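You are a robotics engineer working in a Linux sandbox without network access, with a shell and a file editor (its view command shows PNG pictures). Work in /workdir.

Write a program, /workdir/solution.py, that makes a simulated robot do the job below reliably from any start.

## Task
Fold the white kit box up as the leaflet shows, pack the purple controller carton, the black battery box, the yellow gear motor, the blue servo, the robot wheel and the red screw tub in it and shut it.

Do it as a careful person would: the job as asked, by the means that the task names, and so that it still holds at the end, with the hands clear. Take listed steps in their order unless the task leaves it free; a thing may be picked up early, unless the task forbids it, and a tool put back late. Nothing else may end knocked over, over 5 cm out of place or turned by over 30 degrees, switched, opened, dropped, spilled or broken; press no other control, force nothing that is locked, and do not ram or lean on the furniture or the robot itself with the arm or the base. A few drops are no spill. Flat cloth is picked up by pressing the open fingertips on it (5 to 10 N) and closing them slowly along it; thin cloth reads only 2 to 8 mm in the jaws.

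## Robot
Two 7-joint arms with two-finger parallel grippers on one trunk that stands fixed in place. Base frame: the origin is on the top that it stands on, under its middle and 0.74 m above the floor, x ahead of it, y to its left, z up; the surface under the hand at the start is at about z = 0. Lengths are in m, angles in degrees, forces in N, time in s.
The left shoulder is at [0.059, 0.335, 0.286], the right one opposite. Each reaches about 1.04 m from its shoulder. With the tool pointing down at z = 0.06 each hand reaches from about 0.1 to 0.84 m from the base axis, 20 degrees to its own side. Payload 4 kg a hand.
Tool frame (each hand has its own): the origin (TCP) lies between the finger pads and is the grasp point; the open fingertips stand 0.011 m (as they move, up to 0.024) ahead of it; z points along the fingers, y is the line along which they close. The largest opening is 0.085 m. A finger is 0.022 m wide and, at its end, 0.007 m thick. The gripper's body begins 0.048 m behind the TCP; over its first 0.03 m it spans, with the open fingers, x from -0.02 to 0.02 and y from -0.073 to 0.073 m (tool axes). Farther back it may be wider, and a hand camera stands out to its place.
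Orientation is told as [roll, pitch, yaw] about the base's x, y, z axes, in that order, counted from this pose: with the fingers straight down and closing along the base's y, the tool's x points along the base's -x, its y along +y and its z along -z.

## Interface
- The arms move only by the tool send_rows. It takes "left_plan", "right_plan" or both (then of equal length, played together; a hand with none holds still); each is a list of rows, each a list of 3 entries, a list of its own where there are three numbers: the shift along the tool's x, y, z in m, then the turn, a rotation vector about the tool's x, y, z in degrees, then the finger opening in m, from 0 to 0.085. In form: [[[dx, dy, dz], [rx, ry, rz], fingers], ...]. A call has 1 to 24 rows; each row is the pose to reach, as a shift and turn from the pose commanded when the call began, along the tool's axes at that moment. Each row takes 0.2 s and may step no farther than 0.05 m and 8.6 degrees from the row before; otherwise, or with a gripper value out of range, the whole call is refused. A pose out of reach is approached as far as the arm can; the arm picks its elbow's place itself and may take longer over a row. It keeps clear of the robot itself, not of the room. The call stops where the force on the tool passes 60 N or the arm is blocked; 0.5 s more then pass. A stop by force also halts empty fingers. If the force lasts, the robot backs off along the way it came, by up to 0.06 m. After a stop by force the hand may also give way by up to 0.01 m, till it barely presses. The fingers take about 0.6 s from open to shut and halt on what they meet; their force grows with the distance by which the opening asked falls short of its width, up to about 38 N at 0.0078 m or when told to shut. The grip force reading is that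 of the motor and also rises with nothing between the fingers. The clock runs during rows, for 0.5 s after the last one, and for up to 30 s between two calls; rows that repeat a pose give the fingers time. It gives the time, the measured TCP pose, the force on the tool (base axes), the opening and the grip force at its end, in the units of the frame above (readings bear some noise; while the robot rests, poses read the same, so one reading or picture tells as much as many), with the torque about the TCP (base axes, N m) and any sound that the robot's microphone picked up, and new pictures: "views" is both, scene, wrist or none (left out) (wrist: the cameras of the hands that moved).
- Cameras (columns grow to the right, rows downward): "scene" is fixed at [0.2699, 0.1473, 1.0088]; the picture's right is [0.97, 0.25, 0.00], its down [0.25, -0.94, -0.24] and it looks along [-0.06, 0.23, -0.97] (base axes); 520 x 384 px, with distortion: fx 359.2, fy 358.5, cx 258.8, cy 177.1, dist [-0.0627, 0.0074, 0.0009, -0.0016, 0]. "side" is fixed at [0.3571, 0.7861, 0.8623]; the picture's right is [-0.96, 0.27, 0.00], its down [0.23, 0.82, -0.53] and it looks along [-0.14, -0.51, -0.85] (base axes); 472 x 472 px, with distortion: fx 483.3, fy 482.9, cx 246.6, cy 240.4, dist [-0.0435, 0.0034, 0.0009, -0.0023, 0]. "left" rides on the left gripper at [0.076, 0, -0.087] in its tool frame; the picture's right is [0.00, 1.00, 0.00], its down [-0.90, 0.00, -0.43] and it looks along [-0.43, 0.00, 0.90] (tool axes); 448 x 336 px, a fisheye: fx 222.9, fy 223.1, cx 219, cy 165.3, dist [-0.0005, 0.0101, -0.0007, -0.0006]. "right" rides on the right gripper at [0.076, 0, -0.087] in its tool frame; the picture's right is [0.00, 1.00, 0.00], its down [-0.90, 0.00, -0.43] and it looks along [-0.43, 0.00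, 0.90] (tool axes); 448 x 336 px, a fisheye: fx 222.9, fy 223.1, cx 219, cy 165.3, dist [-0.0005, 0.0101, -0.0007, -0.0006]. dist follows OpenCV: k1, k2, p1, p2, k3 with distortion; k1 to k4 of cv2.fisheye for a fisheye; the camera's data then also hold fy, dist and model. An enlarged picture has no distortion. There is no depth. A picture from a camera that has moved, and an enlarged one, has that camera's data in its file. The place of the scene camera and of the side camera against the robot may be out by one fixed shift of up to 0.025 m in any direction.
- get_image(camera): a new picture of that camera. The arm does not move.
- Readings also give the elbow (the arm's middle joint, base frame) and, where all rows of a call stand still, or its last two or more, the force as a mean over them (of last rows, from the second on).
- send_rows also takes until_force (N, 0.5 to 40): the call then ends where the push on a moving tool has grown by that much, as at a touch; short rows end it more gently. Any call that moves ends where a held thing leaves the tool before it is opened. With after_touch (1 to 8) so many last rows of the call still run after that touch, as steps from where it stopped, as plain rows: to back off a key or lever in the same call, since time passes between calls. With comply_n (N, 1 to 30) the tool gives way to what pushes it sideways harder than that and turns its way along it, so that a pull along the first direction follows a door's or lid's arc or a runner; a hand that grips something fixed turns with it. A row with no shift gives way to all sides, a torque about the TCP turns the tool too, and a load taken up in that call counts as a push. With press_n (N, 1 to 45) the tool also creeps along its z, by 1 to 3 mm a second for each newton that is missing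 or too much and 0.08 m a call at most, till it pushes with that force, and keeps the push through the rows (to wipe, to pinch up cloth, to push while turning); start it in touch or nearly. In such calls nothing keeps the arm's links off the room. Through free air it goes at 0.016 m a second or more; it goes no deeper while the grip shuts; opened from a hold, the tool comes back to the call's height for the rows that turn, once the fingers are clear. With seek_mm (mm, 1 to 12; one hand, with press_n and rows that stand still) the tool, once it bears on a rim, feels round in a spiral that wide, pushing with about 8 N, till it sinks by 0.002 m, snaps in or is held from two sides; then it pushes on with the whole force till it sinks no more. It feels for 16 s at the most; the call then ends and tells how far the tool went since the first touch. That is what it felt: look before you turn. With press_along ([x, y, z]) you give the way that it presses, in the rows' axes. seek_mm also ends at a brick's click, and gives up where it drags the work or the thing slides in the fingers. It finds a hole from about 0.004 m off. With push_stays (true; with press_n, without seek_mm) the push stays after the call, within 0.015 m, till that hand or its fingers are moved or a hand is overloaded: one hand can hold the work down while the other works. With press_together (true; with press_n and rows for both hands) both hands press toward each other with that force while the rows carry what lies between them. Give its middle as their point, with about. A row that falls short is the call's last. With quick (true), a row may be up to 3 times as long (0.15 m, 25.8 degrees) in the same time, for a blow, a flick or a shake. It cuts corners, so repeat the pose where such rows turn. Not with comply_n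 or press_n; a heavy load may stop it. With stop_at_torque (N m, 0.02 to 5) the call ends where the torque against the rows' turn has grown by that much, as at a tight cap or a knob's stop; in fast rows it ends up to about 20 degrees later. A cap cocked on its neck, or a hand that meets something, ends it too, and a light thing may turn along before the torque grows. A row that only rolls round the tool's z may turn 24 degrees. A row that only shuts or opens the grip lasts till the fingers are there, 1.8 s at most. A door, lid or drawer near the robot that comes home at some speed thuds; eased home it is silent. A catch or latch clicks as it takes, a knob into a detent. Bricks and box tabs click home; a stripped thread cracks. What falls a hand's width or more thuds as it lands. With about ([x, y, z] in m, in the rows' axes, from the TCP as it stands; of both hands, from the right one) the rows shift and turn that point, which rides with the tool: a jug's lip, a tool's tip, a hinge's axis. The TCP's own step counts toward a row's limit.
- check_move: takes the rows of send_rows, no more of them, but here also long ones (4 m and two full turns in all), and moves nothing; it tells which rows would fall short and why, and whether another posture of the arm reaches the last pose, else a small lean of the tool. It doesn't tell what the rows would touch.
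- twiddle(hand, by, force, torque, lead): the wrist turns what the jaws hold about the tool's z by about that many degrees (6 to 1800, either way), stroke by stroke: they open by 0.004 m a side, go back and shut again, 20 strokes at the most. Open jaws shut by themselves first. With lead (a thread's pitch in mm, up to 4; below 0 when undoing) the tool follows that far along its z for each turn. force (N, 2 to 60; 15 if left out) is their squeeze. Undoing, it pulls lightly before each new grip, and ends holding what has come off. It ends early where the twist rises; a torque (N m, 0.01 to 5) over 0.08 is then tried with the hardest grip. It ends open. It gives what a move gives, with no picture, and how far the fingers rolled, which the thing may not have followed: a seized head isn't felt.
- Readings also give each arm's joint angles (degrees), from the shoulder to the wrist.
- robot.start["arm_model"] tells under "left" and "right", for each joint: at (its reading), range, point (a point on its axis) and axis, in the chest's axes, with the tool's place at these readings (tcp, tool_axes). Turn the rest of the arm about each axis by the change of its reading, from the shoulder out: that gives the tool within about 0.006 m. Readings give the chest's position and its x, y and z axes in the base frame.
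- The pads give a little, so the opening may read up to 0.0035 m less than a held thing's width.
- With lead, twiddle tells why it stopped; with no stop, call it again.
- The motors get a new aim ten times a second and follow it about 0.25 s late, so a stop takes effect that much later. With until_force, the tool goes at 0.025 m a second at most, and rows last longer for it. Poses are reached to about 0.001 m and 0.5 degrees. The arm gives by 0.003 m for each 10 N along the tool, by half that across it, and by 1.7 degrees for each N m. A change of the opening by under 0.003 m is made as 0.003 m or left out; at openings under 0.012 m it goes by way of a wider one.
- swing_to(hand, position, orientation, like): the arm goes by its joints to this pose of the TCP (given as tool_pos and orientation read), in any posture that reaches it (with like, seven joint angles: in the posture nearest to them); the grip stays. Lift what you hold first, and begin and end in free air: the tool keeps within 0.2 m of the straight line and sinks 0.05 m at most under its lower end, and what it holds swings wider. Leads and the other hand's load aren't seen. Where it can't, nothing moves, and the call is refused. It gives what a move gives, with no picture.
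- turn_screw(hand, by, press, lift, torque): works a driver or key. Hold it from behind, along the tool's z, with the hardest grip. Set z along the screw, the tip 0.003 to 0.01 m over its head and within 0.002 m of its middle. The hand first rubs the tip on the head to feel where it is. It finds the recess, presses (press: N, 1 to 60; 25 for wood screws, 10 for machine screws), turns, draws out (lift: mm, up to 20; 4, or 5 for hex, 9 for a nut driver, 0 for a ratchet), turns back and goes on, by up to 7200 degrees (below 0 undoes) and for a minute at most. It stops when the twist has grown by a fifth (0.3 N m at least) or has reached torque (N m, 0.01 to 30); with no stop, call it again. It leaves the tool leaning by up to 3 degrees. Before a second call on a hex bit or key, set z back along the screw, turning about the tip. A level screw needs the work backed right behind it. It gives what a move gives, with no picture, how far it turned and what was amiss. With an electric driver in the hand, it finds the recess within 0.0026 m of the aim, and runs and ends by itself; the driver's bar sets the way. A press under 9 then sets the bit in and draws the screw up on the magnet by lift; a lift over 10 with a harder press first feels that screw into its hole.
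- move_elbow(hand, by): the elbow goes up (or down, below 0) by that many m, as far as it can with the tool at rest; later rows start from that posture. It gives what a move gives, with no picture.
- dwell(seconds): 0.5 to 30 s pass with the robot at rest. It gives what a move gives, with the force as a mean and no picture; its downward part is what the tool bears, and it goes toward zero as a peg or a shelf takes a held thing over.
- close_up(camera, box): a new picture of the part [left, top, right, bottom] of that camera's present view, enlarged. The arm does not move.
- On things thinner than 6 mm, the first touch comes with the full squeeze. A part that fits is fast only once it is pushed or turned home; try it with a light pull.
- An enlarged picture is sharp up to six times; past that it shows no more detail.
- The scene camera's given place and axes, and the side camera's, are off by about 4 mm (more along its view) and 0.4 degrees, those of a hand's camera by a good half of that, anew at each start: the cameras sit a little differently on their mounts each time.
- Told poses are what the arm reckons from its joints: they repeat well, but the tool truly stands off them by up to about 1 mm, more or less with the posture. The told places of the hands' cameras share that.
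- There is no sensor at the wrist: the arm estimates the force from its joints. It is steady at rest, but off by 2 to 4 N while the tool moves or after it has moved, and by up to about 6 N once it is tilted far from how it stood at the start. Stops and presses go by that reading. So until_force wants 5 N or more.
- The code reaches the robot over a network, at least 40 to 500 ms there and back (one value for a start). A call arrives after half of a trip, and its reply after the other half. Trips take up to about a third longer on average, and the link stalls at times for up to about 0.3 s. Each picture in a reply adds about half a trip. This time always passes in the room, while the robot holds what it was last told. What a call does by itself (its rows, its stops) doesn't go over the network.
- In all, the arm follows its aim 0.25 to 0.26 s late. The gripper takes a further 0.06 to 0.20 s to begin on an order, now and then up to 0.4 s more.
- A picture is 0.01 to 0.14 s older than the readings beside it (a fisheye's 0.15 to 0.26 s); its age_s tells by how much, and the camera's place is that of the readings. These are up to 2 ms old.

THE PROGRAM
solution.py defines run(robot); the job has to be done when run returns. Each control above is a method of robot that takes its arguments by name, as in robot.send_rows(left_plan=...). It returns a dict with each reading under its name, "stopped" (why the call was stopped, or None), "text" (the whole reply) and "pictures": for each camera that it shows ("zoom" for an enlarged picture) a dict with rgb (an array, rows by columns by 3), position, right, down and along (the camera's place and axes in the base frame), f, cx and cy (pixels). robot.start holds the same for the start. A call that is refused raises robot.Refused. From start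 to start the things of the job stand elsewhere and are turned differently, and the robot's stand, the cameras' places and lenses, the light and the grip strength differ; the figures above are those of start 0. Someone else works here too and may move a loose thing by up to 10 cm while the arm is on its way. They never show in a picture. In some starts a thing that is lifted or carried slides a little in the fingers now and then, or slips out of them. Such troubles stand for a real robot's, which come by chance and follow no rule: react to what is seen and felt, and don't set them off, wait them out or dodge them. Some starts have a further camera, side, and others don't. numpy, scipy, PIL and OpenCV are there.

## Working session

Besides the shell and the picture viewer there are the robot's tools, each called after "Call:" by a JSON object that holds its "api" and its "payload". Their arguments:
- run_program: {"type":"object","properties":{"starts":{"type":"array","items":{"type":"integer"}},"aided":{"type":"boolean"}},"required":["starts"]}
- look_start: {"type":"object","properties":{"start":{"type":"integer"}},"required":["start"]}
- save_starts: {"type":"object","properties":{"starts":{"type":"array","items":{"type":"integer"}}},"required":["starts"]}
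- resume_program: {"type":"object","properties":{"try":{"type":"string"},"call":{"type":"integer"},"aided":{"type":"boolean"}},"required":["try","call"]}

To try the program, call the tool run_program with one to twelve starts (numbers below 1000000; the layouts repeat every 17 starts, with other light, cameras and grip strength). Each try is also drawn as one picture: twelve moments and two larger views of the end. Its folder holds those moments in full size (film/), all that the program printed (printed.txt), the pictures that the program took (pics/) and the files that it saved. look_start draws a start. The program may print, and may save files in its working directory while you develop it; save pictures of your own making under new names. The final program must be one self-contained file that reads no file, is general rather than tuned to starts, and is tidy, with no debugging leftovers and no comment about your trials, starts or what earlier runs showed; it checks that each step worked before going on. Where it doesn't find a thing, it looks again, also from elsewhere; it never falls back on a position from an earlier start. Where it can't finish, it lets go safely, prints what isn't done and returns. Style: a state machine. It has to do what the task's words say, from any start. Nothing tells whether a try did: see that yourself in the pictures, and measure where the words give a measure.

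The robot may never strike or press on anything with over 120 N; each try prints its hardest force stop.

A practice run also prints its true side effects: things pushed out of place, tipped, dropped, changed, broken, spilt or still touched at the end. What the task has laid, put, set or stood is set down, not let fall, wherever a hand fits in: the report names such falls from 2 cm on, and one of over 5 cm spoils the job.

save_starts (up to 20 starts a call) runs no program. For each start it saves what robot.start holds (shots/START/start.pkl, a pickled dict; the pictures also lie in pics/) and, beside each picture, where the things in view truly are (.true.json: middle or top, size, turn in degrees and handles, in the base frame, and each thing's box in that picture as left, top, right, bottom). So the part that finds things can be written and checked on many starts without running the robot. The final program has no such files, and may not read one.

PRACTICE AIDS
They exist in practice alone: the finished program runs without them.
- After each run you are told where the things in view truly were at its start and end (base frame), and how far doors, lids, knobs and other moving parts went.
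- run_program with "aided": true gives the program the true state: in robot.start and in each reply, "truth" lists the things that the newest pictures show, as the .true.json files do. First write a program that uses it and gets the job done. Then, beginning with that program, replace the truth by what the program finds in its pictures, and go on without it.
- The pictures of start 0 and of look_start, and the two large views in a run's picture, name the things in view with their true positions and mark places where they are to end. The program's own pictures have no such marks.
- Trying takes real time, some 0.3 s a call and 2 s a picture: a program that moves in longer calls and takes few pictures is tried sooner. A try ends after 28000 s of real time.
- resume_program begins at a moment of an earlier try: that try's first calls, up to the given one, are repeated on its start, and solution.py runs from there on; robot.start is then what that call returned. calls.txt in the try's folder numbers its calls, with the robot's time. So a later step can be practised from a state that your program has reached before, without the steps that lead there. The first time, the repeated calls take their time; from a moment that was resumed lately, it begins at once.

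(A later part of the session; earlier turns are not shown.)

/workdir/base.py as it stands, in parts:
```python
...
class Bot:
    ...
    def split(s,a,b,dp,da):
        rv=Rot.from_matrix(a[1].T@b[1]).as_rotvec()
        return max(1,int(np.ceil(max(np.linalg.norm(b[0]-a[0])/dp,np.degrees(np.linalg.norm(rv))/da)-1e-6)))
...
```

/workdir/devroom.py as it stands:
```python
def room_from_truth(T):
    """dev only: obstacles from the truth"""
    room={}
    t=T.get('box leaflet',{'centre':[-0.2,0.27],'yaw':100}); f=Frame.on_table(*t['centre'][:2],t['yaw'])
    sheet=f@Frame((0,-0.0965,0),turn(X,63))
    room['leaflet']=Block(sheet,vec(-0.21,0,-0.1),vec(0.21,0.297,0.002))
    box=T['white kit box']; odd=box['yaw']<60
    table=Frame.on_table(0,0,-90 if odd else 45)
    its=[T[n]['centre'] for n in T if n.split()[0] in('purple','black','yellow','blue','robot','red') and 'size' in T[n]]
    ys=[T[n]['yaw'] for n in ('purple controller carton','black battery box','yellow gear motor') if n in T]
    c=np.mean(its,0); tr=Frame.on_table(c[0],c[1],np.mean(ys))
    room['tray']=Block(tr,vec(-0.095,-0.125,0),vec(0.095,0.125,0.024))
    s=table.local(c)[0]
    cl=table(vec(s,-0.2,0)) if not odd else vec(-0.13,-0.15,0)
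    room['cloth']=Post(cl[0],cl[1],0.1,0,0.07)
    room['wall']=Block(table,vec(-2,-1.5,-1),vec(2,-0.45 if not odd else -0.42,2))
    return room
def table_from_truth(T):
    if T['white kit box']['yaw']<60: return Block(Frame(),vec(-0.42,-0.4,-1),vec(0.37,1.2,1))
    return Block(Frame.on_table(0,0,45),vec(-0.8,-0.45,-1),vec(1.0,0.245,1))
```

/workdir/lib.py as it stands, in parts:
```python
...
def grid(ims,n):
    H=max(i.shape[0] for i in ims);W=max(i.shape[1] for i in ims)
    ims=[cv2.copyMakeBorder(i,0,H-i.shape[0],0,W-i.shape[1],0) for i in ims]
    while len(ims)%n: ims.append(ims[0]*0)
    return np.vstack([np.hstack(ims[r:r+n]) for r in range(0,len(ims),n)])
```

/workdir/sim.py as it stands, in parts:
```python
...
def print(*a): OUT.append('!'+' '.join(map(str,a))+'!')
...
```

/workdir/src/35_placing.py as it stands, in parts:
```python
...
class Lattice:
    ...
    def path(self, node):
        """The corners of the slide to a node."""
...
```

```bash
cd /workdir && cat src/39_room.py; cat sim.py; cat dev.py
```

```text
# ---------------------------------------------------------------- the room

LEAFLET_SLOPE = Frame((0, -0.0965, 0), turn(X, 63))
LEAFLET = Shape([("card", LEAFLET_SLOPE(slab(-0.21, 0.21, y, y + 0.0495))) for y in np.arange(6) * 0.0495]
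                + [("card", slab(-0.21, 0.21, -0.0965, 0.0965, 0.002))])
TRAY = Shape([("grey", slab(-0.095, 0.095, -0.125, 0.125, 0.008))])
SERVO_OUTLINE = np.array([(-17, -17, 0), (17, -17, 0), (21, 5, 0), (17, 11, 0), (-8, 16, 0), (-17, 11, 0), (-21, 5, 0)]) / 1000
LOOKS = {
    "purple controller carton": Shape(prism("purple", slab(-0.027, 0.027, -0.017, 0.017), 0.018)),
    "black battery box": Shape(prism("black", slab(-0.026, 0.026, -0.014, 0.014), 0.017)),
    "yellow gear motor": Shape(prism("yellow", slab(-0.026, 0.009, -0.011, 0.011), 0.019)
                               + [("black", slab(0.021, 0.026, -0.008, 0.008, 0.018))]),
    "blue servo": Shape(prism("blue", SERVO_OUTLINE, 0.016)),
    "robot wheel": Shape([("orange", disc(0.015, 0.021))]),
    "red screw tub": Shape([("red", disc(0.0185, z)) for z in (0.018, 0.022)]),
}
MAP_STEP = 0.005
MAP_TICKS = np.arange(-1.3, 1.3, MAP_STEP)
MAP_GRID = np.stack(np.meshgrid(MAP_TICKS, MAP_TICKS, [0.0]), -1)[:, :, 0]


def table_map(views):
    """The cells of the map where some view shows the bare table."""
    bare = np.zeros(MAP_GRID.shape[:2], bool)
    for view in views:
        offsets = MAP_GRID - view.frame.origin
        steep = np.linalg.norm(offsets, axis=-1) < 3.6 * view.frame.origin[2]
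        bare |= (view.sample(view.green, view.pixels(MAP_GRID)) > 0.5) & steep & (offsets @ view.frame.axes[:, 2] > 0)
    return ndimage.binary_opening(bare, np.ones((2, 2)))


def table_block(bare):
    """The table as the narrowest rectangle round its bare cells and the robot's feet."""
    regions = ndimage.label(ndimage.binary_dilation(ndimage.binary_opening(bare, np.ones((5, 5))), iterations=20))[0]
    cells = MAP_GRID[bare & (regions == np.bincount(regions[bare & (regions > 0)]).argmax())][::3]
    frames = [Frame.on_table(0, 0, yaw) for yaw in np.arange(0, 180, 0.5)]
    frame = min(frames, key=lambda f: np.ptp(np.percentile(cells @ f.axes[:, 1], (0.3, 99.7))))
    feet = frame.local([(x, y, 0) for x, y in ARM_FOOT.values()])
    low, high = np.percentile(frame.local(cells), (0.2, 99.8), 0)
    return Block(frame, np.minimum(low, feet.min(0) - 0.1 * X) - Z, np.maximum(high, feet.max(0) + 0.1 * X) + Z)


class Heaps:
    """An obstacle: whatever lies on some cells of the map, taken to be of one height."""

    def __init__(self, cells, top):
        self.top = top
        self.field = ((ndimage.distance_transform_edt(~cells) - ndimage.distance_transform_edt(cells)) * MAP_STEP
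                      if cells.any() else np.ones(cells.shape))

    def distance(self, points):
        cells = np.clip((points[..., :2] - MAP_TICKS[0]) / MAP_STEP + 0.5, 0, len(MAP_TICKS) - 1).astype(int)
        a, b = self.field[cells[..., 1], cells[..., 0]], points[..., 2] - self.top
        return np.hypot(np.maximum(a, 0), np.maximum(b, 0)) + np.minimum(np.maximum(a, b), 0)


def map_cells(outlines):
    cells = np.zeros(MAP_GRID.shape[:2], np.uint8)
    for outline in outlines:
        cv2.fillPoly(cells, [np.int32((outline[:, :2] - MAP_TICKS[0]) / MAP_STEP + 0.5)], 1)
    return cells > 0


def walls_round(table, leaflet, tray):
    """The table stands in a corner: one wall is behind the leaflet, the other at the end away from the tray."""
    back = np.sign(table.frame.axes[:, 1] @ leaflet.axes[:, 1])
    far = -np.sign(table.frame.local(tray.origin)[0] - table.frame.local(leaflet.origin)[0])
    return {"back of the room": Block(table.frame, vec(-3, back * table.half[1], -3), vec(3, back * 3, 3)),
            "end of the room": Block(table.frame, vec(far * table.half[0], -3, -3), vec(far * 3, 3, 3))}


class Eyes:
    """Takes pictures and keeps what they show: the table, what stands on it, and the box."""

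    def __init__(self, robot, hands):
        self.robot, self.hands, self.tracker, self.gains = robot, hands, Tracker(), {}
        self.fixed = [camera for camera in robot.start["pictures"] if camera not in HANDS]
        self.table = self.tray = self.leaflet = self.votes = None
        self.items = {}

    def view(self, camera, picture):
        gains = table_gains(picture["rgb"])
        gains = self.gains.get(camera, np.full(3, 1 / 210)) if gains is None else gains
        self.gains[camera] = (gains + self.gains.get(camera, gains)) / 2
        arms = [np.c_[self.hands.spheres(hand)[0], ARM_RADII] for hand in HANDS]
        view = View(camera, picture, self.gains[camera], np.concatenate([POLE_SPHERES, BASE_SPHERES, *arms]))
        self.tracker.aim(view)
        return view

    def look(self, *cameras):
        return [self.view(camera, self.robot.get_image(camera=camera)["pictures"][camera]) for camera in cameras]

    def judge(self, views, *things):
        """A judge that is unsure of what lies past the table or on these things (shape, frame)."""
        outlines = [outline for shape, frame in things for outline in shape.placed(frame)]
        return Judge(views, lambda view: view.off(self.table) | (bool(outlines) and view.mask(outlines) > 0))

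    def box_judge(self, views):
        return self.judge(views, (TRAY, self.tray), (LEAFLET, self.leaflet))

    def find_item(self, name, views, near=None, reach=0.85):
        """Look for a thing to pack, note where it is and tell whether it was seen."""
        judge, shape = self.judge(views), LOOKS[name]
        frame = judge.find(shape, self.table.frame.origin if near is None else near, reach, 4)
        seen = judge.coverage(shape, frame) > 0.45
        if seen:
            self.items[name] = frame
        return seen

    def find_all(self, views):
        """Find the table, the tray with its things, the leaflet and the blank; tell whether the blank's outline fits."""
        self.table, blank = table_block(table_map(views)), box_shape({})
        middle = self.table.frame.origin
        judge = self.judge(views)
        vivid = np.any([view.sample(image, view.pixels(MAP_GRID + 0.02 * Z)) > 0.5
                        for paint in ("purple", "red") for view, image in judge.evidence(paint)], 0)
        self.tray = judge.find(TRAY, *((np.median(MAP_GRID[vivid], 0), 0.2) if vivid.sum() > 20 else (middle, 0.8)))
        judge, pairs = self.judge(views, (TRAY, self.tray)), []
        for first, second in ((blank, LEAFLET), (LEAFLET, blank)):
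            for frame in judge.candidates(first, middle, 0.75, 6)[:2]:
                other = self.judge(views, (TRAY, self.tray), (first, frame)).candidates(second, middle, 0.75, 3)[0]
                both = Shape([("card", outline) for outline in first.placed(frame) + second.placed(other)])
                pairs.append((judge.score(both, Frame()), *((frame, other) if first is blank else (other, frame))))
        _, box, self.leaflet = max(pairs, key=lambda pair: pair[0])
        self.tracker = Tracker()
        self.tracker.put_box(self.box_judge(views).climb(blank, box, 0.004), 0.01)
        fitting = self.tracker.update(self.box_judge(views))
        for view in views:
            self.tracker.aim(view)
        return fitting > 100

    def obstacles(self, views):
        """All that the arms and the card must keep off, from views in which the blank lies flat."""
        blank, bare = (box_shape({}), self.tracker.box), table_map(views)
        self.table = table_block(bare)
        self.leaflet = self.judge(views, (TRAY, self.tray), blank).climb(LEAFLET, self.leaflet, 0.008)
        self.tray = self.judge(views, (LEAFLET, self.leaflet), blank).climb(TRAY, self.tray, 0.004)
        things = [blank, (TRAY, self.tray), (LEAFLET, self.leaflet)]
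        shown = np.any([view.sample(1 - (view.robot | unsure).astype(np.float32), view.pixels(MAP_GRID)) > 0.9
                        for view, unsure in zip(views, self.judge(views, *things).unsure)], 0)
        known = map_cells([outline for shape, frame in things for outline in shape.placed(frame)])
        known |= clearance(STAND, MAP_GRID[:, :, None]) < 0.01
        other = ~bare & ~ndimage.binary_dilation(known) & (self.table.distance(MAP_GRID) < -0.015)
        heaps = ndimage.binary_opening(other & shown, np.ones((4, 4))) | ndimage.binary_opening(other, np.ones((14, 14)))
        return {"leaflet": Block(self.leaflet @ LEAFLET_SLOPE, vec(-0.21, 0, -0.1), vec(0.21, 0.297, 0.002)),
                "leaflet's foot": Block(self.leaflet, vec(-0.21, -0.0965, 0), vec(0.21, 0.0965, 0.004)),
                "tray": Block(self.tray, vec(-0.095, -0.125, 0), vec(0.095, 0.125, 0.024)),
                "heaps": Heaps(heaps, 0.08), **walls_round(self.table, self.leaflet, self.tray)}

    def expect(self, outcomes, head_start=1.0):
        """Take the last of a step's outcomes to be so, till the votes of the pictures overtake it."""
        self.votes = np.r_[np.zeros(len(outcomes) - 1), head_start]
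        self.tracker.put_folds(outcomes[-1], 7)

    def follow_box(self, views, outcomes=None, reach=0.16):
        """Update the box from new views and, after a step, weigh its outcomes: gives "seen", "unseen" or "lost"."""
        tracker, judge = self.tracker, self.box_judge(views)
        tracker.loosen(0.0003, 0.4)
        shapes = [box_shape({**tracker.folds, **outcome}) for outcome in outcomes or [{}]]
        votes = self.votes if outcomes else np.zeros(1)

        def tried(frame):
            for step in (0.006, 0.002):
                shape = shapes[np.argmax(votes + [judge.score(shape, frame) for shape in shapes])]
                frame = judge.climb(shape, frame, step)
            score, size = judge.tally(shape, frame)
            return score, size, frame, shape

        score, size, frame, shape = tried(tracker.box)
        if size > 600 and score < 0.9 * size:
            frames = judge.candidates(shape, frame.origin, reach, 8)
            others = map(tried, [frame for frame in frames if abs(wrap(frame.yaw - tracker.box.yaw)) < 100][:2])
            score, size, frame, shape = max([(score + 0.02 * size, size, frame, shape), *others], key=lambda t: t[0])
        if size < 600 or score < 0.85 * size:
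            return "unseen" if size < 600 else "lost"
        moved = np.linalg.norm(frame(FLOOR_CORNERS) - tracker.box(FLOOR_CORNERS), axis=1).max()
        if moved > 0.004 and score - judge.score(shape, tracker.box) > 0.015 * size:
            tracker.put_box(frame, 0.004)
        if outcomes:
            self.votes = votes + [judge.score(shape, frame) for shape in shapes]
            if votes.argmax() != self.votes.argmax():
                tracker.put_folds(outcomes[self.votes.argmax()], 7)
        return "seen" if tracker.update(judge) > 25 else "unseen"


import os; os.environ['OMP_NUM_THREADS']='1'; os.environ['OPENBLAS_NUM_THREADS']='1'
exec(open('/workdir/ld.py').read())
OUT=[]
def print(*a): OUT.append('!'+' '.join(map(str,a))+'!')
class Fake:
    class Refused(Exception): pass
    def __init__(s,st):
        s.start=st; s.arms={h:Arm(h,st) for h in HANDS}; s.q={h:np.radians(st[h+'_joint angles']) for h in HANDS}; s.w={h:0.085 for h in HANDS}; s.t=0; s.n=0; s.T={}; s.job=None; s.worst={}
        s.aim={h:s.fk(h) for h in HANDS}
    def fk(s,h): return tuple(a[0] for a in s.arms[h].forward(s.q[h][None])[:2])
    def reply(s,**k):
        r=dict(stopped=None,time=s.t,**k); s.n+=1
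        for h in HANDS:
            p,a=s.fk(h); w=s.w[h]; j=s.job
            if j.step in KINDS and abs(w-KINDS[j.step].width+ITEM_BITE)<1e-4: w=KINDS[j.step].width
            r.update({h+'_tool_pos':p,h+'_orientation':Rotation.from_matrix(a@TOOL_DOWN).as_euler('xyz',degrees=True),h+'_width':w,h+'_joint angles':np.degrees(s.q[h]),h+'_wrist_force':[0,0,0]})
        return r
    def hit(s,what):
        S={h:s.arms[h].spheres(s.q[h][None],s.w[h]) for h in HANDS}; j=s.job
        g={'arms':gap_between(S['left'],S['right'],ARM_RADII)[0]}
        for h in HANDS:
            g['stand']=min(g.get('stand',1),clearance(POLE+ARM_BASE[OTHER[h]],S[h],ARM_RADII)[0])
            for n,o in j.planner.things.items():
                if n!='tray' or j.step not in KINDS: g[n]=min(g.get(n,1),clearance([o],S[h],ARM_RADII)[0])
        for n,v in g.items():
            if v<-0.004 and os.environ.get('DBG'):
                _print(n,j.step,what,round(v*1000),{h:np.degrees(s.q[h]).round() for h in HANDS}); _print([(c.hand,c.room,np.degrees(c.joints).round()) for c in j.plan[1:] if c]); _tb.print_stack(limit=7); sys.exit()
            if v<0.001: s.worst[n,ab(j.step or 'x'),what]=min(s.worst.get((n,ab(j.step or 'x'),what),1),v)
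    def send_rows(s,**k):
        plans={h:k[h+'_plan'] for h in HANDS if h+'_plan' in k}; base=dict(s.aim); extra={}
        for i in range(len(next(iter(plans.values())))):
            for h,rows in plans.items():
                sh,tw,w=rows[i]; p=base[h][0]+base[h][1]@sh; a=base[h][1]@Rotation.from_rotvec(tw,degrees=True).as_matrix()
                q=np.clip(s.arms[h].refine(s.q[h],p,a),-JOINT_LIMITS-0.02,JOINT_LIMITS+0.02)
                for _ in range(6):
                    q2=s.arms[h].refine(q,p,a)
                    if (np.abs(q2)<JOINT_LIMITS+0.02).all(): q=q2; break
                    q=np.clip(q2,-JOINT_LIMITS+0.05,JOINT_LIMITS-0.05)
                s.q[h]=q; s.w[h]=w; s.aim[h]=(p,a)
                if np.linalg.norm(s.fk(h)[0]-p)>0.004: extra={'out of reach':1}; s.aim[h]=s.fk(h)
            s.t+=0.2
            if i%2==0: s.hit('rows')
        s.t+=0.8; return s.reply(**extra)
    def swing_to(s,hand,position,orientation,like):
        q=s.arms[hand].refine(np.radians(like),np.array(position),Rotation.from_euler('xyz',orientation,degrees=True).as_matrix()@TOOL_DOWN); q0=s.q[hand]
        for f in np.linspace(0,1,12): s.q[hand]=q0+f*(q-q0); s.hit('swing')
        s.t+=1+np.degrees(np.abs(q-q0).max())/18; s.aim[hand]=s.fk(hand); return s.reply()
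class FakeEyes(Eyes):
    def look(s,*c): return [None]*len(c)
    def find_all(s,v): s.tracker.put_box(s.box0,0.0005); s.table,s.tray=s.R['table'],s.R['tray']; return True
    def obstacles(s,v): return s.R['things']
    def follow_box(s,views,outcomes=None,reach=0):
        t=s.tracker; d=min(t.doubt(),0.004)*0.4; t.put_box(t.box.moved(*s.rng.normal(0,1,3)*(d,d,d*200)),0.0003); t.cov[3:15,3:15]*=0; t.cov+=1e-9*np.eye(len(t.cov)); t.cov[3:18,3:18]=1e-5*np.eye(15)
        if outcomes: s.votes=s.votes*0; s.votes[-1]=999
        return 'seen'
    def find_item(s,name,views,near=None,reach=0):
        j=s.robot.job
        if np.linalg.norm(near-j.box.origin)<0.08 and j.step==name and j.tries[name]: s.true[name]=j.box@slot_of(KINDS[name])
        if name not in j.todo: s.true[name]=j.box@slot_of(KINDS[name])
        s.items[name]=s.true[name]; return True
def simulate(i,seed=0):
    k=27 if i%17==10 else i; st=lib.start(k); T=lib.truth(k); r=Fake(st); j=r.job=Job(r); OUT.clear(); fr=lambda t:Frame.on_table(*t['centre'][:2],t['yaw'])
    j.planner.random=np.random.default_rng(seed)
    e=j.eyes=FakeEyes(r,j.hands); e.R=load_snap(open(f'/workdir/rooms/{i%17}.z','rb').read()); e.rng=np.random.default_rng(seed); e.box0=fr(T['white kit box']); e.true={n:fr(T[n]) for n in KINDS}
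    h=e.R['things']['heaps']; e.R['things']['heaps']=Heaps((h.field<0)&(np.linalg.norm(MAP_GRID-e.R['tray'].origin,axis=-1)<0.42)&(clearance(STAND+[e.R['things']["leaflet's foot"]],MAP_GRID[:,:,None])>0.07),0.08)
    def logged(n):
        f=getattr(j,n)
        def g():
            if n=='fold': OUT.append('%s:%s%d'%(ab(j.step),j.plan[1].hand[0],j.plan[0]*1000))
            if n in('slide','fold','fetch','stow'): j.snap=snap_of(j)
            b=j.box; t0=time.process_time()
            try: res=f()
            except Trouble:
                open(f'/workdir/runs/sim/snap_{i*100+seed}.z','wb').write(j.snap); raise
            if n=='slide': OUT.append('[%d,%d,%d %ds]'%(*(j.box.origin[:2]*100),j.box.yaw,time.process_time()-t0) if apart(b,j.box,FLOOR_CORNERS)>0.001 else '[none]')
            if n=='give_up': open(f'/workdir/runs/sim/snap_{i*100+seed}.z','wb').write(j.snap)
            if n=='fetch': OUT.append('+')
            return res
        setattr(j,n,g)
    for n in ('slide','fold','fetch','stow','give_up'): logged(n)
    t0=time.process_time(); j.run()
    _print(i,seed,'OK' if not j.todo else 'FAIL','t=%d cpu=%d'%(r.t,time.process_time()-t0),' '.join(OUT[:-1])[:700],{' '.join(k):round(v*1000) for k,v in r.worst.items()} or '',flush=True)
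os.makedirs('/workdir/runs/sim',exist_ok=True)
if __name__=='__main__':
    for a in sys.argv[1:]: simulate(*map(int,a.split(':')))


# ======== dev only
import time as _time, traceback as _tb, pickle as _pk, io as _io, zlib as _zl, base64 as _b64
def print(*a):
    open('log.txt','a').write(' '.join(str(x) for x in a)+'\n')
log=print
np.set_printoptions(precision=4,suppress=True,linewidth=200); cv2.setNumThreads(1)
ALIAS={'left lid wing':'left wing','right lid wing':'right wing','lid flap':'tuck flap'}
ab=lambda k:''.join(w[0] for w in k.split())+k[-1]*(k=='lid')
SNAP=None
class _P(_pk.Pickler):
    def persistent_id(s,o): return o.__name__ if isinstance(o,type) and globals().get(o.__name__) is o else None
class _U(_pk.Unpickler):
    def persistent_load(s,n): return globals()[n]
def snap_of(j):
    e=j.eyes; rd={k:v for k,v in j.hands.reading.items() if k not in('pictures','text','truth')}
    d=dict(n=j.robot.n,reading=rd,aim=j.hands.aim,things=j.planner.things,T=j.robot.T,
           eyes={k:v for k,v in vars(e).items() if k not in('robot','hands') and not callable(v) or isinstance(v,Frame)},
           job={k:v for k,v in vars(j).items() if k not in('robot','planner','hands','eyes','placer','plan') and not callable(v)})
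    b=_io.BytesIO(); _P(b).dump(d); return _zl.compress(b.getvalue())
def load_snap(raw): return _U(_io.BytesIO(_zl.decompress(raw))).load()
def restore(spy,d):
    spy.start={**d['reading'],**spy.start,'pictures':dict.fromkeys(d['eyes']['fixed'])}; spy.n=d['n']; spy.T={**d['T'],**spy.T}
    j=Job(spy); vars(j.eyes).update(d['eyes']); vars(j).update(d['job']); j.hands.aim=d['aim']; j.planner.things=d['things']
    j.placer.table,j.placer.tray=j.eyes.table,j.eyes.tray
    return j
class Spy:
    def __init__(s,r): s.r=r; s.start=dict(r.start); s.Refused=r.Refused; s.T={}; s.fresh={}; s.n=0; s.np=0; s.take(r.start)
    def take(s,rep):
        got={ALIAS.get(t['name'].replace('white kit box ',''),t['name'].replace('white kit box ','')):t for t in rep.get('truth') or []}; s.T.update(got); s.fresh.update(got)
    def __getattr__(s,k):
        f=getattr(s.r,k)
        def g(**kw):
            try: rep=f(**kw)
            except s.Refused as e: s.n+=1; log('   refused',k,str(e)[:150]); raise
            s.n+=1
            if k=='get_image': s.np+=1; s.take(rep)
            else: s.fresh={}
            if rep.get('stopped'): log('   stopped',k,rep['stopped'][:200])
            for key in rep:
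                if 'sound' in key or 'heard' in key: log('   sound',rep[key])
            return rep
        return g
def box_err(j):
    r=j.robot; t=r.fresh.get('white kit box'); tr=j.eyes.tracker; out='box %d,%d,%d d%.1f'%(*(tr.box.origin[:2]*1000),tr.box.yaw,tr.doubt()*1000)
    if t: out+=' err %.1f,%.1f,%.1f'%(*((tr.box.origin[:2]-t['centre'][:2])@tr.box.axes[:2,:2]*1000),wrap(tr.box.yaw-t['yaw']))+(' TILT %s'%t['tilt'] if t['tilt']>1 else '')
    return out
def fold_err(j,only=None):
    f=j.eyes.tracker.folds; T=j.robot.fresh
    return ' '.join('%s=%d/%s'%(ab(k),round(f[k]),round(T[k]['now']) if k in T else '?') for k in f if (only and k in only) or (k in T and abs(f[k]-T[k]['now'])>6))
def truth(j,*names,cams=('scene',)):
    for c in cams: j.robot.get_image(camera=c)
    T=j.robot.fresh; t=T.get('white kit box'); b=j.box
    return ' '.join('%s=%s'%(ab(k),round(T[k]['now']) if k in T else '?') for k in names)+(' box %.1f,%.1f,%.1f t%s'%(*(b.local(t['centre'])[:2]*1000),wrap(t['yaw']-b.yaw),t['tilt']) if t else '')
def params(c):
    if not c: return ''
    a=c.stroke.axes[0]; return '%s z%s x%s @%s'%(c.hand[0],a[:,2].round(1)[:2],a[:,0].round(1)[:2],(c.stroke.rows[-1 if c.stroke.rows[-1,5] else 2,:2]*1000).round().astype(int))
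def instrument(j):
    last=[-1]; before={}
    def wrap_state(n):
        f=getattr(j,n)
        def g(*a,**k):
            t0=_time.process_time(); step=j.step
            if n=='choose' and last[0]!=j.robot.n: last[0]=j.robot.n; open('snap_%d.z'%j.robot.n,'wb').write(snap_of(j))
            if n not in('choose',): log('%s %s t=%d call=%d'%(n.upper(),j.step,j.hands.reading['time'],j.robot.n),
                'm%d %s | %s'%(j.plan[0]*1000,params(j.plan[1]),params(j.plan[2])) if n=='fold' else '')
            if n=='check': before.clear(); before.update(j.robot.T)
            r=f(*a,**k); dt=_time.process_time()-t0
            if n=='check':
                T=j.robot.T; own=outcomes(step)[-1]; b,c=before.get('white kit box'),T.get('white kit box')
                side=' '.join('%s:%d>%d'%(ab(k),before[k]['now'],T[k]['now']) for k in PANELS if k in T and k in before and k not in own and abs(T[k]['now']-before[k]['now'])>7)
                log('   ->','OK' if step not in j.todo else 'FAILED',fold_err(j,own),'pinch',j.pinched,'moved %d,%d'%(1000*np.hypot(*np.subtract(c['centre'],b['centre'])[:2]),wrap(c['yaw']-b['yaw'])) if b else '',side,
                    'votes',(j.eyes.votes-j.eyes.votes.max()).round().astype(int))
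            if dt>8: log('   cpu',n,round(dt))
            return r
        setattr(j,n,g)
    for n in 'survey choose slide fold seat shut check seek fetch stow count recover give_up'.split(): wrap_state(n)
    fb=j.eyes.follow_box
    def follow_box(views,*a,**k):
        r=fb(views,*a,**k); log('    ',''.join(v.camera[:2] for v in views),r,box_err(j),fold_err(j)); return r
    j.eyes.follow_box=follow_box
    fi=j.eyes.find_item
    def find_item(name,views,*a,**k):
        r=fi(name,views,*a,**k); t=j.robot.fresh.get(name); f=j.eyes.items.get(name)
        log('     item',name.split()[-1],views[0].camera,r,'err %.1f,%.1f,%d'%(*((f.origin[:2]-t['centre'][:2])*1000),wrap(f.yaw-t['yaw'],180)*(not KINDS[name].round)) if r and t else f.origin[:2] if r else t and t['centre'],'TILT %s'%t['tilt'] if t and t['tilt']>3 else ''); return r
    j.eyes.find_item=find_item
    mv=j.placer.move
    def move(*a):
        r=mv(*a); log('     move',r and (r[1].hand,r[1].stroke.note,len(r[0]),r[0][-1].origin[:2].round(3),round(r[0][-1].yaw))); return r
    j.placer.move=move
    RES=[]; up=j.eyes.tracker.__class__.update
    def update(self,judge):
        r=up(self,judge); t=j.robot.fresh.get('white kit box')
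        if t: RES.append((self.box.origin[:2],self.box.yaw,t['centre'],t['yaw'],len(j.todo))); _pk.dump(RES,open('res.pkl','wb'))
        return r
    j.eyes.tracker.__class__.update=update
class Enough(BaseException): pass
def run(robot):
    try:
        j=restore(Spy(robot),load_snap(_b64.b64decode(SNAP))) if SNAP else Job(Spy(robot))
        instrument(j)
        if SNAP: j.survey=j.choose
        dev_hook(j); j.run()
        log('END t=%d'%j.hands.reading['time'])
    except Enough: log('ENOUGH')
    except Exception: log(_tb.format_exc())
def stop_before(j,*names):
    f=j.choose
    def choose():
        if j.todo and set(j.stages()[0])&set(names): raise Enough
        return f()
    j.choose=choose
def dev_hook(j): pass
def trace(j,names,skips={},cams=None):
    f=j.hands.follow
    def follow(ways,**k):
        (h,way),*more=ways.items()
        if more or len(way)<6 or not j.unchecked: return f(ways,**k)
        skip=skips.get(j.unchecked,0)
        if skip: f({h:way[:skip]},**k)
        for i,p in list(enumerate(way))[skip:]:
            f({h:[p]},**k); q=j.hands.pose(h); tip=j.box.local(q.position+tip_ahead(q.width)*q.axes[:,2])
            log('  %2d tip %s w%.1f F%s'%(i,(tip*1000).round().astype(int),q.width*1000,(j.hands.push(h)@j.box.axes).round().astype(int)),truth(j,*names,cams=cams or (h,)))
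        return True
    j.hands.follow=follow
```

View /workdir/runs/048_start29/pics/454_zoom.png

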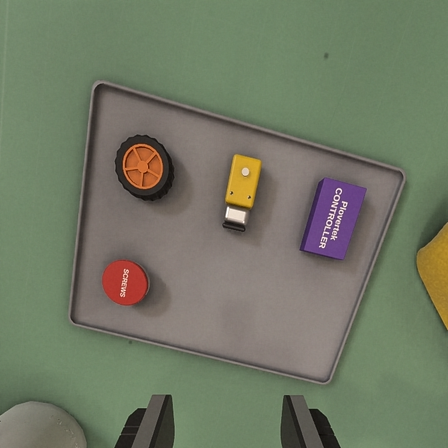

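View /workdir/runs/048_start29/pics/445_zoom.png

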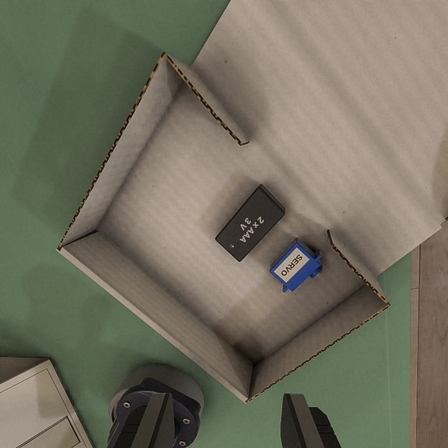

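```bash
cd /workdir && cat ld.py lib.py v4.py e24.py; ls runs/048_start29/pics | tail; cat runs/048_start29/pics/454_zoom.json
```

```text
import glob,sys,time
for f in sorted(glob.glob('/workdir/src/[12345]*.py'))+['/workdir/devroom.py']: exec(compile(open(f).read(),f,'exec'))
_print=print; exec(open('/workdir/dev.py').read()); print=log=_print
import lib,pickle
class NoRobot:
    start={}; Refused=KeyError
def offline(run,call):
    return restore(Spy(NoRobot()),load_snap(open(f'/workdir/runs/{run}/snap_{call}.z','rb').read()))
def plot(j,boxes=(),title='',arms=True,things=None,table=None):
    g=MAP_GRID+Z*0.003; im=np.full(g.shape,255,np.uint8); im[(table or j.eyes.table).distance(g)<0]=(170,210,170)
    for n,o in list((things or j.planner.things).items())+[('s',s) for s in STAND]: im[o.distance(g)<0]={'heaps':(0,0,255),'tray':(90,90,90),'s':(0,0,0)}.get(n,(200,150,100))
    px=lambda p:np.int32((np.asarray(p)[...,:2]-MAP_TICKS[0])/MAP_STEP+.5)
    for k,(b,f) in enumerate(boxes or [(j.box,j.folds)]):
        fr=panel_frames(b,f)
        for n,p in PANELS.items(): cv2.polylines(im,[px(fr[n](p.outline))],True,[(120,0,120),(0,120,200),(0,140,0),(200,0,0)][k%4],1)
    if arms:
        for h in HANDS:
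            s=j.hands.spheres(h)[0]; pts=px(np.array([j.planner.arms[h].shoulder,s[len(HAND_RADII)+5],s[16],s[0]])); cv2.polylines(im,[pts],False,(0,0,160),2)
    im=im[::-1][70:430,90:450].copy(); cv2.putText(im,title,(3,14),0,0.5,(0,0,0),1); return im
import pickle,json,numpy as np,cv2
np.set_printoptions(precision=4,suppress=True,linewidth=200)
def project(cam,P):
    P=np.asarray(P,float); d=P-np.array(cam['position'])
    x=d@np.array(cam['right']);y=d@np.array(cam['down']);z=d@np.array(cam['along'])
    m=cam.get('model'); fx=cam['f']; fy=cam.get('fy',fx)
    if m=='fisheye':
        r=np.hypot(x,y)+1e-12; th=np.arctan2(r,z); k=cam['dist']; t2=th*th
        td=th*(1+t2*(k[0]+t2*(k[1]+t2*(k[2]+t2*k[3])))); u=x/r*td; v=y/r*td
        u=np.where(th<1.45,u,9)
    else:
        zz=np.maximum(z,1e-3);u=x/zz;v=y/zz
        if m=='radial':
            k1,k2,p1,p2,k3=cam['dist']; r2=np.minimum(u*u+v*v,2.5); g=1+r2*(k1+r2*(k2+r2*k3))
            u,v=u*g+2*p1*u*v+p2*(r2+2*u*u), v*g+p1*(r2+2*v*v)+2*p2*u*v
    return np.stack([cam['cx']+fx*u,cam['cy']+fy*v],-1)
def ortho(cam,c,yaw,xr,yr,res,z=0.001,rgb=None):
    xs=np.arange(xr[0],xr[1],res); ys=np.arange(yr[1],yr[0],-res)
    X,Y=np.meshgrid(xs,ys); a=np.radians(yaw)
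    P=np.stack([c[0]+X*np.cos(a)-Y*np.sin(a),c[1]+X*np.sin(a)+Y*np.cos(a),X*0+z],-1)
    uv=project(cam,P).astype(np.float32)
    return cv2.remap(cam['rgb'] if rgb is None else rgb,uv[...,0],uv[...,1],cv2.INTER_LINEAR)
def start(i): return pickle.load(open(f'/workdir/shots/{i}/start.pkl','rb'))
def truth(i):
    T={}
    for c in ['scene','side','left','right']:
        try:
            for t in json.load(open(f'/workdir/shots/{i}/pics/000_{c}.true.json'))['things']: T[t['name']]=t
        except FileNotFoundError: pass
    return T
def loadpic(p):
    c=json.load(open(p[:-4]+'.json')); c['rgb']=cv2.imread(p)[:,:,::-1].copy(); return c
def grid(ims,n):
    H=max(i.shape[0] for i in ims);W=max(i.shape[1] for i in ims)
    ims=[cv2.copyMakeBorder(i,0,H-i.shape[0],0,W-i.shape[1],0) for i in ims]
    while len(ims)%n: ims.append(ims[0]*0)
    return np.vstack([np.hstack(ims[r:r+n]) for r in range(0,len(ims),n)])
import os; os.environ['OMP_NUM_THREADS']='1'
exec(open('/workdir/ld.py').read()); cv2.setNumThreads(1)
def err(f,t,per=360):
    if f is None: return '-'
    if t is None: return '%s'%f.origin[:2]
    return '%d,%d,%d'%(*((f.origin[:2]-t['centre'][:2])*1000).round(),round(wrap(f.yaw-t['yaw'],per)) if per else 0)
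class R: pass
for i in map(int,sys.argv[1:]):
    st=lib.start(i); T=lib.truth(i); pl=Planner(st); t0=time.time(); r=R(); r.start=st; E=Eyes(r,Hands(r,pl))
    views=[E.view(c,p) for c,p in st['pictures'].items() if c!='side' or os.environ.get('SIDE')]
    ok=E.find_all(views); t1=time.time(); ob=E.obstacles(views); [E.find_item(n,views,E.tray.origin,0.16) for n in KINDS]; t2=time.time()
    print(i,ok,'tray',err(E.tray,T.get('goods tray'),180),'| leaf',err(E.leaflet,T.get('box leaflet')),'| box',err(E.tracker.box,T['white kit box']),'|',' '.join(err(E.items.get(n),T[n],0 if k.round else 180) for n,k in KINDS.items()),np.diff([t0,t1,t2]).round(1),flush=True)
    g=MAP_GRID+Z*0.003; im=np.full(g.shape,255,np.uint8); im[E.table.distance(g)<0]=(150,200,150); im[table_map(views)]=(100,170,100); im[map_cells(box_shape({}).placed(E.tracker.box))]=230
    for k,(n,o) in enumerate(list(ob.items())+[('s',s) for s in STAND]): im[o.distance(g)<0]={'heaps':(0,0,255),'tray':(90,90,90),'s':(0,0,0)}.get(n,(200,150,100))
    cv2.imwrite('v/m%02d.png'%i,im[::-1][40:440,100:500])
def dev_hook(j):
    out=[]
    for target,d in ((j.box.origin,0.3),(j.eyes.tray.origin,0.3)):
        v=j.go_and_see(target,d)[0]; c=v.pixels(target+0.01*Z); r=0.15*v.focus[0]/d
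        rep=j.robot.close_up(camera=v.camera,box=[int(max(c[0]-r,0)),int(max(c[1]-r,0)),int(min(c[0]+r,447)),int(min(c[1]+r,335))])
        p=rep['pictures']['zoom']; log(v.camera,c,r,list(rep),{k:(x if k!='rgb' else x.shape) for k,x in p.items()},v.told.origin,v.told.axes.T,rep['text'][:400])
    raise Enough
445_zoom.json
445_zoom.png
451_left.json
451_left.png
452_scene.json
452_scene.png
453_side.json
453_side.png
454_zoom.json
454_zoom.png
{"position": [0.3203, 0.3951, 0.3003], "right": [0.866, -0.4999, 0.0002], "down": [-0.4769, -0.826, 0.3003], "along": [-0.1499, -0.2602, -0.9538], "f": 324.6, "cx": 227.5, "cy": 355.6, "age_s": 0.214}
```

```bash
cd /workdir && ls runs | tr '\n' ' '; echo; ls runs/042_start29 | head -40 | tr '\n' ' '; ls runs/042_start29/pics | tail -8; grep -n "item\|FETCH\|STOW\|SEEK\|COUNT" runs/042_start29/log.txt | head -70; df -h /workdir | tail -1; du -sh runs
```

```text
002_start13 003_start6 004_start1 005_start1 006_start1 007_start1 008_start1 009_start1 010_start1 011_start12 012_start12 012_start13 012_start5 013_start1 014_start1 015_start1 015_start14 015_start3 016_start1 017_start1 018_start2 018_start4 019_start4 020_start4 021_start4 022_start4 023_start2 024_start2 025_start4 026_start4 027_start4 028_start2 028_start4 029_start2 030_start2 031_start2 032_start2 033_start2 034_start2 035_start2 036_start2 037_start2 038_start2 039_start12 040_start10 040_start12 040_start2 040_start3 041_start10 041_start12 041_start2 041_start3 042_start17 042_start22 042_start24 042_start26 042_start27 042_start29 045_start24 046_start24 047_start24 048_start29 sim 
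calls.txt film film.png log.txt pics printed.txt res.pkl snap_108.z snap_124.z snap_142.z snap_160.z snap_177.z snap_187.z snap_205.z snap_222.z snap_237.z snap_253.z snap_269.z snap_272.z snap_275.z snap_278.z snap_281.z snap_300.z snap_310.z snap_331.z snap_339.z snap_349.z snap_35.z snap_359.z snap_376.z snap_392.z snap_423.z snap_448.z snap_481.z snap_54.z snap_75.z snap_89.z solution.py 501_side.json
501_side.png
505_left.json
505_left.png
506_scene.json
506_scene.png
507_side.json
507_side.png
126:SEEK purple controller carton t=670 call=331 
127:     item carton left True err 1.5,0.1,2 
128:     item box left False [0.344, 0.313, 0.013] 
129:     item box scene True err 0.3,-2.7,0 
130:     item motor left True err 1.5,-0.4,0 
131:     item servo left True err 0.8,1.1,-2 
132:     item wheel left True err 1.0,-2.3,0 
133:     item tub left True err 1.5,-0.5,0 
142:FETCH black battery box t=730 call=359 
143:     item box left True err 1.0,-1.3,-1 
144:STOW black battery box t=746 call=365 
146:     item box left True err 1.3,-0.3,1 
147:FETCH blue servo t=774 call=376 
148:     item servo left True err -1.1,-0.8,-3 
149:STOW blue servo t=793 call=383 
151:     item servo left False [-0.217, 0.041, 0.01] 
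152:SEEK purple controller carton t=811 call=392 
153:     item servo left False [-0.217, 0.041, 0.01] 
154:     item servo scene False [-0.217, 0.041, 0.01] 
155:     item servo left False [-0.217, 0.041, 0.01] 
156:     item servo scene False [-0.217, 0.041, 0.01] 
157:     item servo left False [-0.217, 0.041, 0.01] 
158:     item servo scene False [-0.217, 0.041, 0.01] 
159:     item servo right False [-0.217, 0.041, 0.01] 
160:     item servo scene False [-0.217, 0.041, 0.01] 
161:     item servo left False [-0.217, 0.041, 0.01] 
162:     item servo scene False [-0.217, 0.041, 0.01] 
163:SEEK purple controller carton t=878 call=423 
164:     item servo left False [-0.217, 0.041, 0.01] 
165:     item servo scene False [-0.217, 0.041, 0.01] 
166:     item servo right False [-0.217, 0.041, 0.01] 
167:     item servo scene False [-0.217, 0.041, 0.01] 
168:     item servo left False [-0.217, 0.041, 0.01] 
169:     item servo scene False [-0.217, 0.041, 0.01] 
170:     item servo right False [-0.217, 0.041, 0.01] 
171:     item servo scene False [-0.217, 0.041, 0.01] 
172:     item servo left False [-0.217, 0.041, 0.01] 
173:     item servo scene False [-0.217, 0.041, 0.01] 
174:SEEK purple controller carton t=920 call=448 
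175:     item servo left False [-0.217, 0.041, 0.01] 
176:     item servo scene False [-0.217, 0.041, 0.01] 
177:     item servo left False [-0.217, 0.041, 0.01] 
178:     item servo scene False [-0.217, 0.041, 0.01] 
179:     item servo left False [-0.217, 0.041, 0.01] 
180:     item servo scene False [-0.217, 0.041, 0.01] 
181:     item servo left False [-0.217, 0.041, 0.01] 
182:     item servo scene False [-0.217, 0.041, 0.01] 
183:     item servo left False [-0.217, 0.041, 0.01] 
184:     item servo scene False [-0.217, 0.041, 0.01] 
/dev/vda        252G  3.0G   79G   4% /
1.4G	runs
```

```bash
cd /workdir && python3 -c "
import json
for t in json.load(open('shots/29/pics/000_scene.true.json'))['things']: print({k:v for k,v in t.items() if k not in ('box',)})
" | cut -c1-260; cat F.sh L.sh R.sh mk.sh
```

```text
{'name': 'white kit box', 'centre': [0.108, 0.122, 0.001], 'size': [0.202, 0.149, 0.002], 'yaw': 124.0, 'tilt': 0, 'foot_top_z': [0.0, 0.002]}
{'name': 'purple controller carton', 'centre': [0.405, 0.376, 0.013], 'size': [0.054, 0.034, 0.018], 'yaw': -133.0, 'tilt': 0, 'foot_top_z': [0.004, 0.022]}
{'name': 'white kit box inside', 'top': [0.107, 0.121, 0.002], 'size': [0.176, 0.116], 'yaw': 124.0}
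{'name': 'black battery box', 'centre': [0.344, 0.313, 0.013], 'size': [0.052, 0.028, 0.017], 'yaw': -136.0, 'tilt': 0, 'foot_top_z': [0.004, 0.021]}
{'name': 'yellow gear motor', 'centre': [0.35, 0.429, 0.014], 'size': [0.052, 0.022, 0.02], 'yaw': -132.0, 'tilt': 0, 'foot_top_z': [0.004, 0.024]}
{'name': 'blue servo', 'centre': [0.291, 0.364, 0.012], 'size': [0.042, 0.034, 0.016], 'yaw': -135.0, 'tilt': 0, 'foot_top_z': [0.004, 0.02]}
{'name': 'robot wheel', 'centre': [0.295, 0.482, 0.013], 'size': [0.042, 0.042, 0.018], 'yaw': -131.0, 'tilt': 0, 'foot_top_z': [0.004, 0.022]}
{'name': 'red screw tub', 'centre': [0.234, 0.418, 0.014], 'size': [0.037, 0.036, 0.019], 'yaw': -134.0, 'tilt': 0, 'foot_top_z': [0.004, 0.023]}
{'name': 'box leaflet', 'centre': [0.257, -0.102, 0.133], 'size': [0.42, 0.193, 0.265], 'yaw': -146.0, 'tilt': 0, 'foot_top_z': [0.0, 0.265]}
{'name': 'goods tray', 'centre': [0.32, 0.397, 0.005], 'size': [0.19, 0.25, 0.009], 'yaw': -134.0, 'tilt': 0, 'foot_top_z': [0.0, 0.009]}
{'name': 'white kit box left front ear', 'centre': [0.264, 0.073, 0.001], 'handles': [[0.277, 0.095, 0.001]], 'moves': 'turns', 'axis': [0.56, -0.83, 0.0], 'pivot': [0.24, 0.056, 0.001], 'now': -0.0, 'shut_open': [90.0, 0.0]}
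{'name': 'white kit box left side', 'centre': [0.18, 0.016, 0.001], 'moves': 'turns', 'axis': [-0.83, -0.56, 0.0], 'pivot': [0.165, 0.038, 0.001], 'now': 0.0, 'shut_open': [90.0, 0.0]}
{'name': 'white kit box inner wall', 'centre': [0.24, 0.211, 0.001], 'handles': [[0.255, 0.221, 0.001]], 'moves': 'turns', 'axis': [0.56, -0.83, 0.0], 'pivot': [0.218, 0.196, 0.001], 'now': -0.0, 'shut_open': [90.0, 0.0]}
{'name': 'white kit box wall top', 'centre': [0.216, 0.195, 0.001], 'moves': 'turns', 'axis': [0.56, -0.83, 0.0], 'pivot': [0.214, 0.193, 0.001], 'now': -0.0, 'shut_open': [90.0, 0.0]}
{'name': 'white kit box front wall', 'centre': [0.192, 0.179, 0.001], 'moves': 'turns', 'axis': [0.56, -0.83, 0.0], 'pivot': [0.17, 0.164, 0.001], 'now': -0.0, 'shut_open': [90.0, 0.0]}
{'name': 'yellow polishing cloth', 'centre': [0.554, 0.238, 0.018], 'corners': [[0.467, 0.32, 0.016], [0.459, 0.156, 0.001], [0.642, 0.183, 0.003], [0.649, 0.244, 0.014]], 'top_z': 0.063, 'own_corners': [[0.592, 0.172, 0.001], [0.662, 0.221, 0.007], [0.478, 0.
#!/bin/bash
# short log: states, verdicts, troubles
n=${1:-$(ls runs | tail -1 | cut -c1-3)}
for d in runs/${n}_${2:-*}; do python3 - "$d" <<'P'
import sys,re
L=open(sys.argv[1]+'/log.txt').read().splitlines(); out=[]; ab=lambda k:''.join(w[0] for w in k.split())
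for l in L:
    m=re.match(r'([A-Z_]+) (.*?) t=(\d+) call=(\d+)',l)
    if m:
        st,step,t,c=m.groups()
        if st in("CHECK","STOW","SHUT"): continue
        out.append({'FOLD':'','FETCH':'+'}.get(st,st.lower()+':')+(ab(step) if st in('FOLD','FETCH') else '')+'@'+c)
    elif l.startswith('   ->'):
        if 'FAILED' in l: out.append('\n  !!'+l.strip()[:170]+'\n')
    elif re.match(r'     [a-z]+ (seen|unseen) ',l):
        e=re.search(r'err (\S+?),(\S+?),',l)
        if e and max(abs(float(x)) for x in e.groups())>3.5 and len(out)>1 and ' seen' in l: out.append('\n  ?'+l.strip()[:150]+'\n')
    elif l.startswith('     item'):
        e=re.search(r'err (\S+?),(\S+?),(\S+)',l)
        if 'False' in l or 'TILT' in l or e and (max(abs(float(x)) for x in e.groups()[:2])>4 or abs(float(e.group(3)))>9): out.append('\n  ?'+l.strip()[:150]+'\n')
    elif l.startswith('     move') and 'None' not in l or l.startswith('   cpu') or l.startswith('   refused swing'): pass
    else: out.append('\n  '+l.strip()[:(12 if l.startswith('END') else 200)]+'\n')
print('#',sys.argv[1],re.sub(r'\n\s*\n','\n',' '.join(out)).rstrip())
P
done
#!/bin/bash
n=${1:-$(ls runs | tail -1 | cut -c1-3)}
for d in runs/${n}_*; do echo "# $d"; cat $d/log.txt 2>/dev/null | sed 's/ \[\]$//' | cut -c1-${W:-160}; done
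#!/bin/bash
# ./R.sh 042_start3 187 [eN.py] : build solution.py that resumes from a snapshot
cd /workdir; d=runs/$1; c=$2; shift 2
cat src/[1-5]*.py dev.py "$@" > solution.py; echo "SNAP='$(base64 -w0 $d/snap_$c.z)'" >> solution.py
python3 -c "import ast;ast.parse(open('solution.py').read())"; sed -n "${c}p" $d/calls.txt
#!/bin/bash
cd /workdir; cat src/[1-5]*.py dev.py "$@" > solution.py; python3 -c "import ast;ast.parse(open('solution.py').read())"
```

```bash
cd /workdir && cat sheet.py | head -30; sed -n 331,340p runs/042_start29/calls.txt | cut -c1-120; ls runs/042_start29/pics/*_left.png | tail -32 | xargs -n1 basename | tr '\n' ' '; python3 - <<'E'
import cv2,glob,numpy as np
fs=sorted(glob.glob('/workdir/runs/042_start29/pics/*_left.png'))
fs=[f for f in fs if 335<=int(f.split('/')[-1][:3])<=425][:12]
ims=[cv2.putText(cv2.imread(f),f.split('/')[-1][:3],(5,20),0,0.6,(0,255,255),2) for f in fs]
import sys; sys.path.insert(0,'/workdir'); import lib
cv2.imwrite('/workdir/v/a.png',lib.grid(ims,3))
E
```

```text
import sys,glob,os
from lib import *
# usage: sheet.py run pattern ncol [first last] ; crop via env CROP=l,t,r,b ; SC scale
run=sys.argv[1]
d=sorted(glob.glob('runs/*'))[-1] if run=='-' else glob.glob(f'runs/{int(run):03d}_*')[0]
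fs=sorted(glob.glob(f'{d}/{sys.argv[2]}'))
if len(sys.argv)>4: fs=eval('fs['+sys.argv[4]+']')
ims=[]
for f in fs:
    im=cv2.imread(f)
    if os.environ.get('CROP'):
        l,t,r,b=map(int,os.environ['CROP'].split(',')); im=im[t:b,l:r]
    sc=float(os.environ.get('SC',1)); im=cv2.resize(im,None,fx=sc,fy=sc,interpolation=cv2.INTER_AREA if sc<1 else cv2.INTER_CUBIC)
    cv2.putText(im,os.path.basename(f)[:-4],(3,14),0,0.5,(0,0,255),1); ims.append(im)
cv2.imwrite('v/a.png',grid(ims,int(sys.argv[3]))); print(d,len(ims))
331 670.8 s get_image
332 675.1 s swing_to
333 677.6 s swing_to
334 685.8 s swing_to
335 688.9 s swing_to
336 689.7 s send_rows
337 689.8 s get_image
338 689.9 s get_image
339 690.1 s get_image
340 698.2 s swing_to
298_left.png 301_left.png 304_left.png 316_left.png 323_left.png 329_left.png 335_left.png 341_left.png 349_left.png 363_left.png 369_left.png 374_left.png 379_left.png 384_left.png 389_left.png 398_left.png 402_left.png 407_left.png 414_left.png 418_left.png 423_left.png 429_left.png 437_left.png 447_left.png 452_left.png 462_left.png 472_left.png 477_left.png 485_left.png 492_left.png 499_left.png 505_left.png 
```

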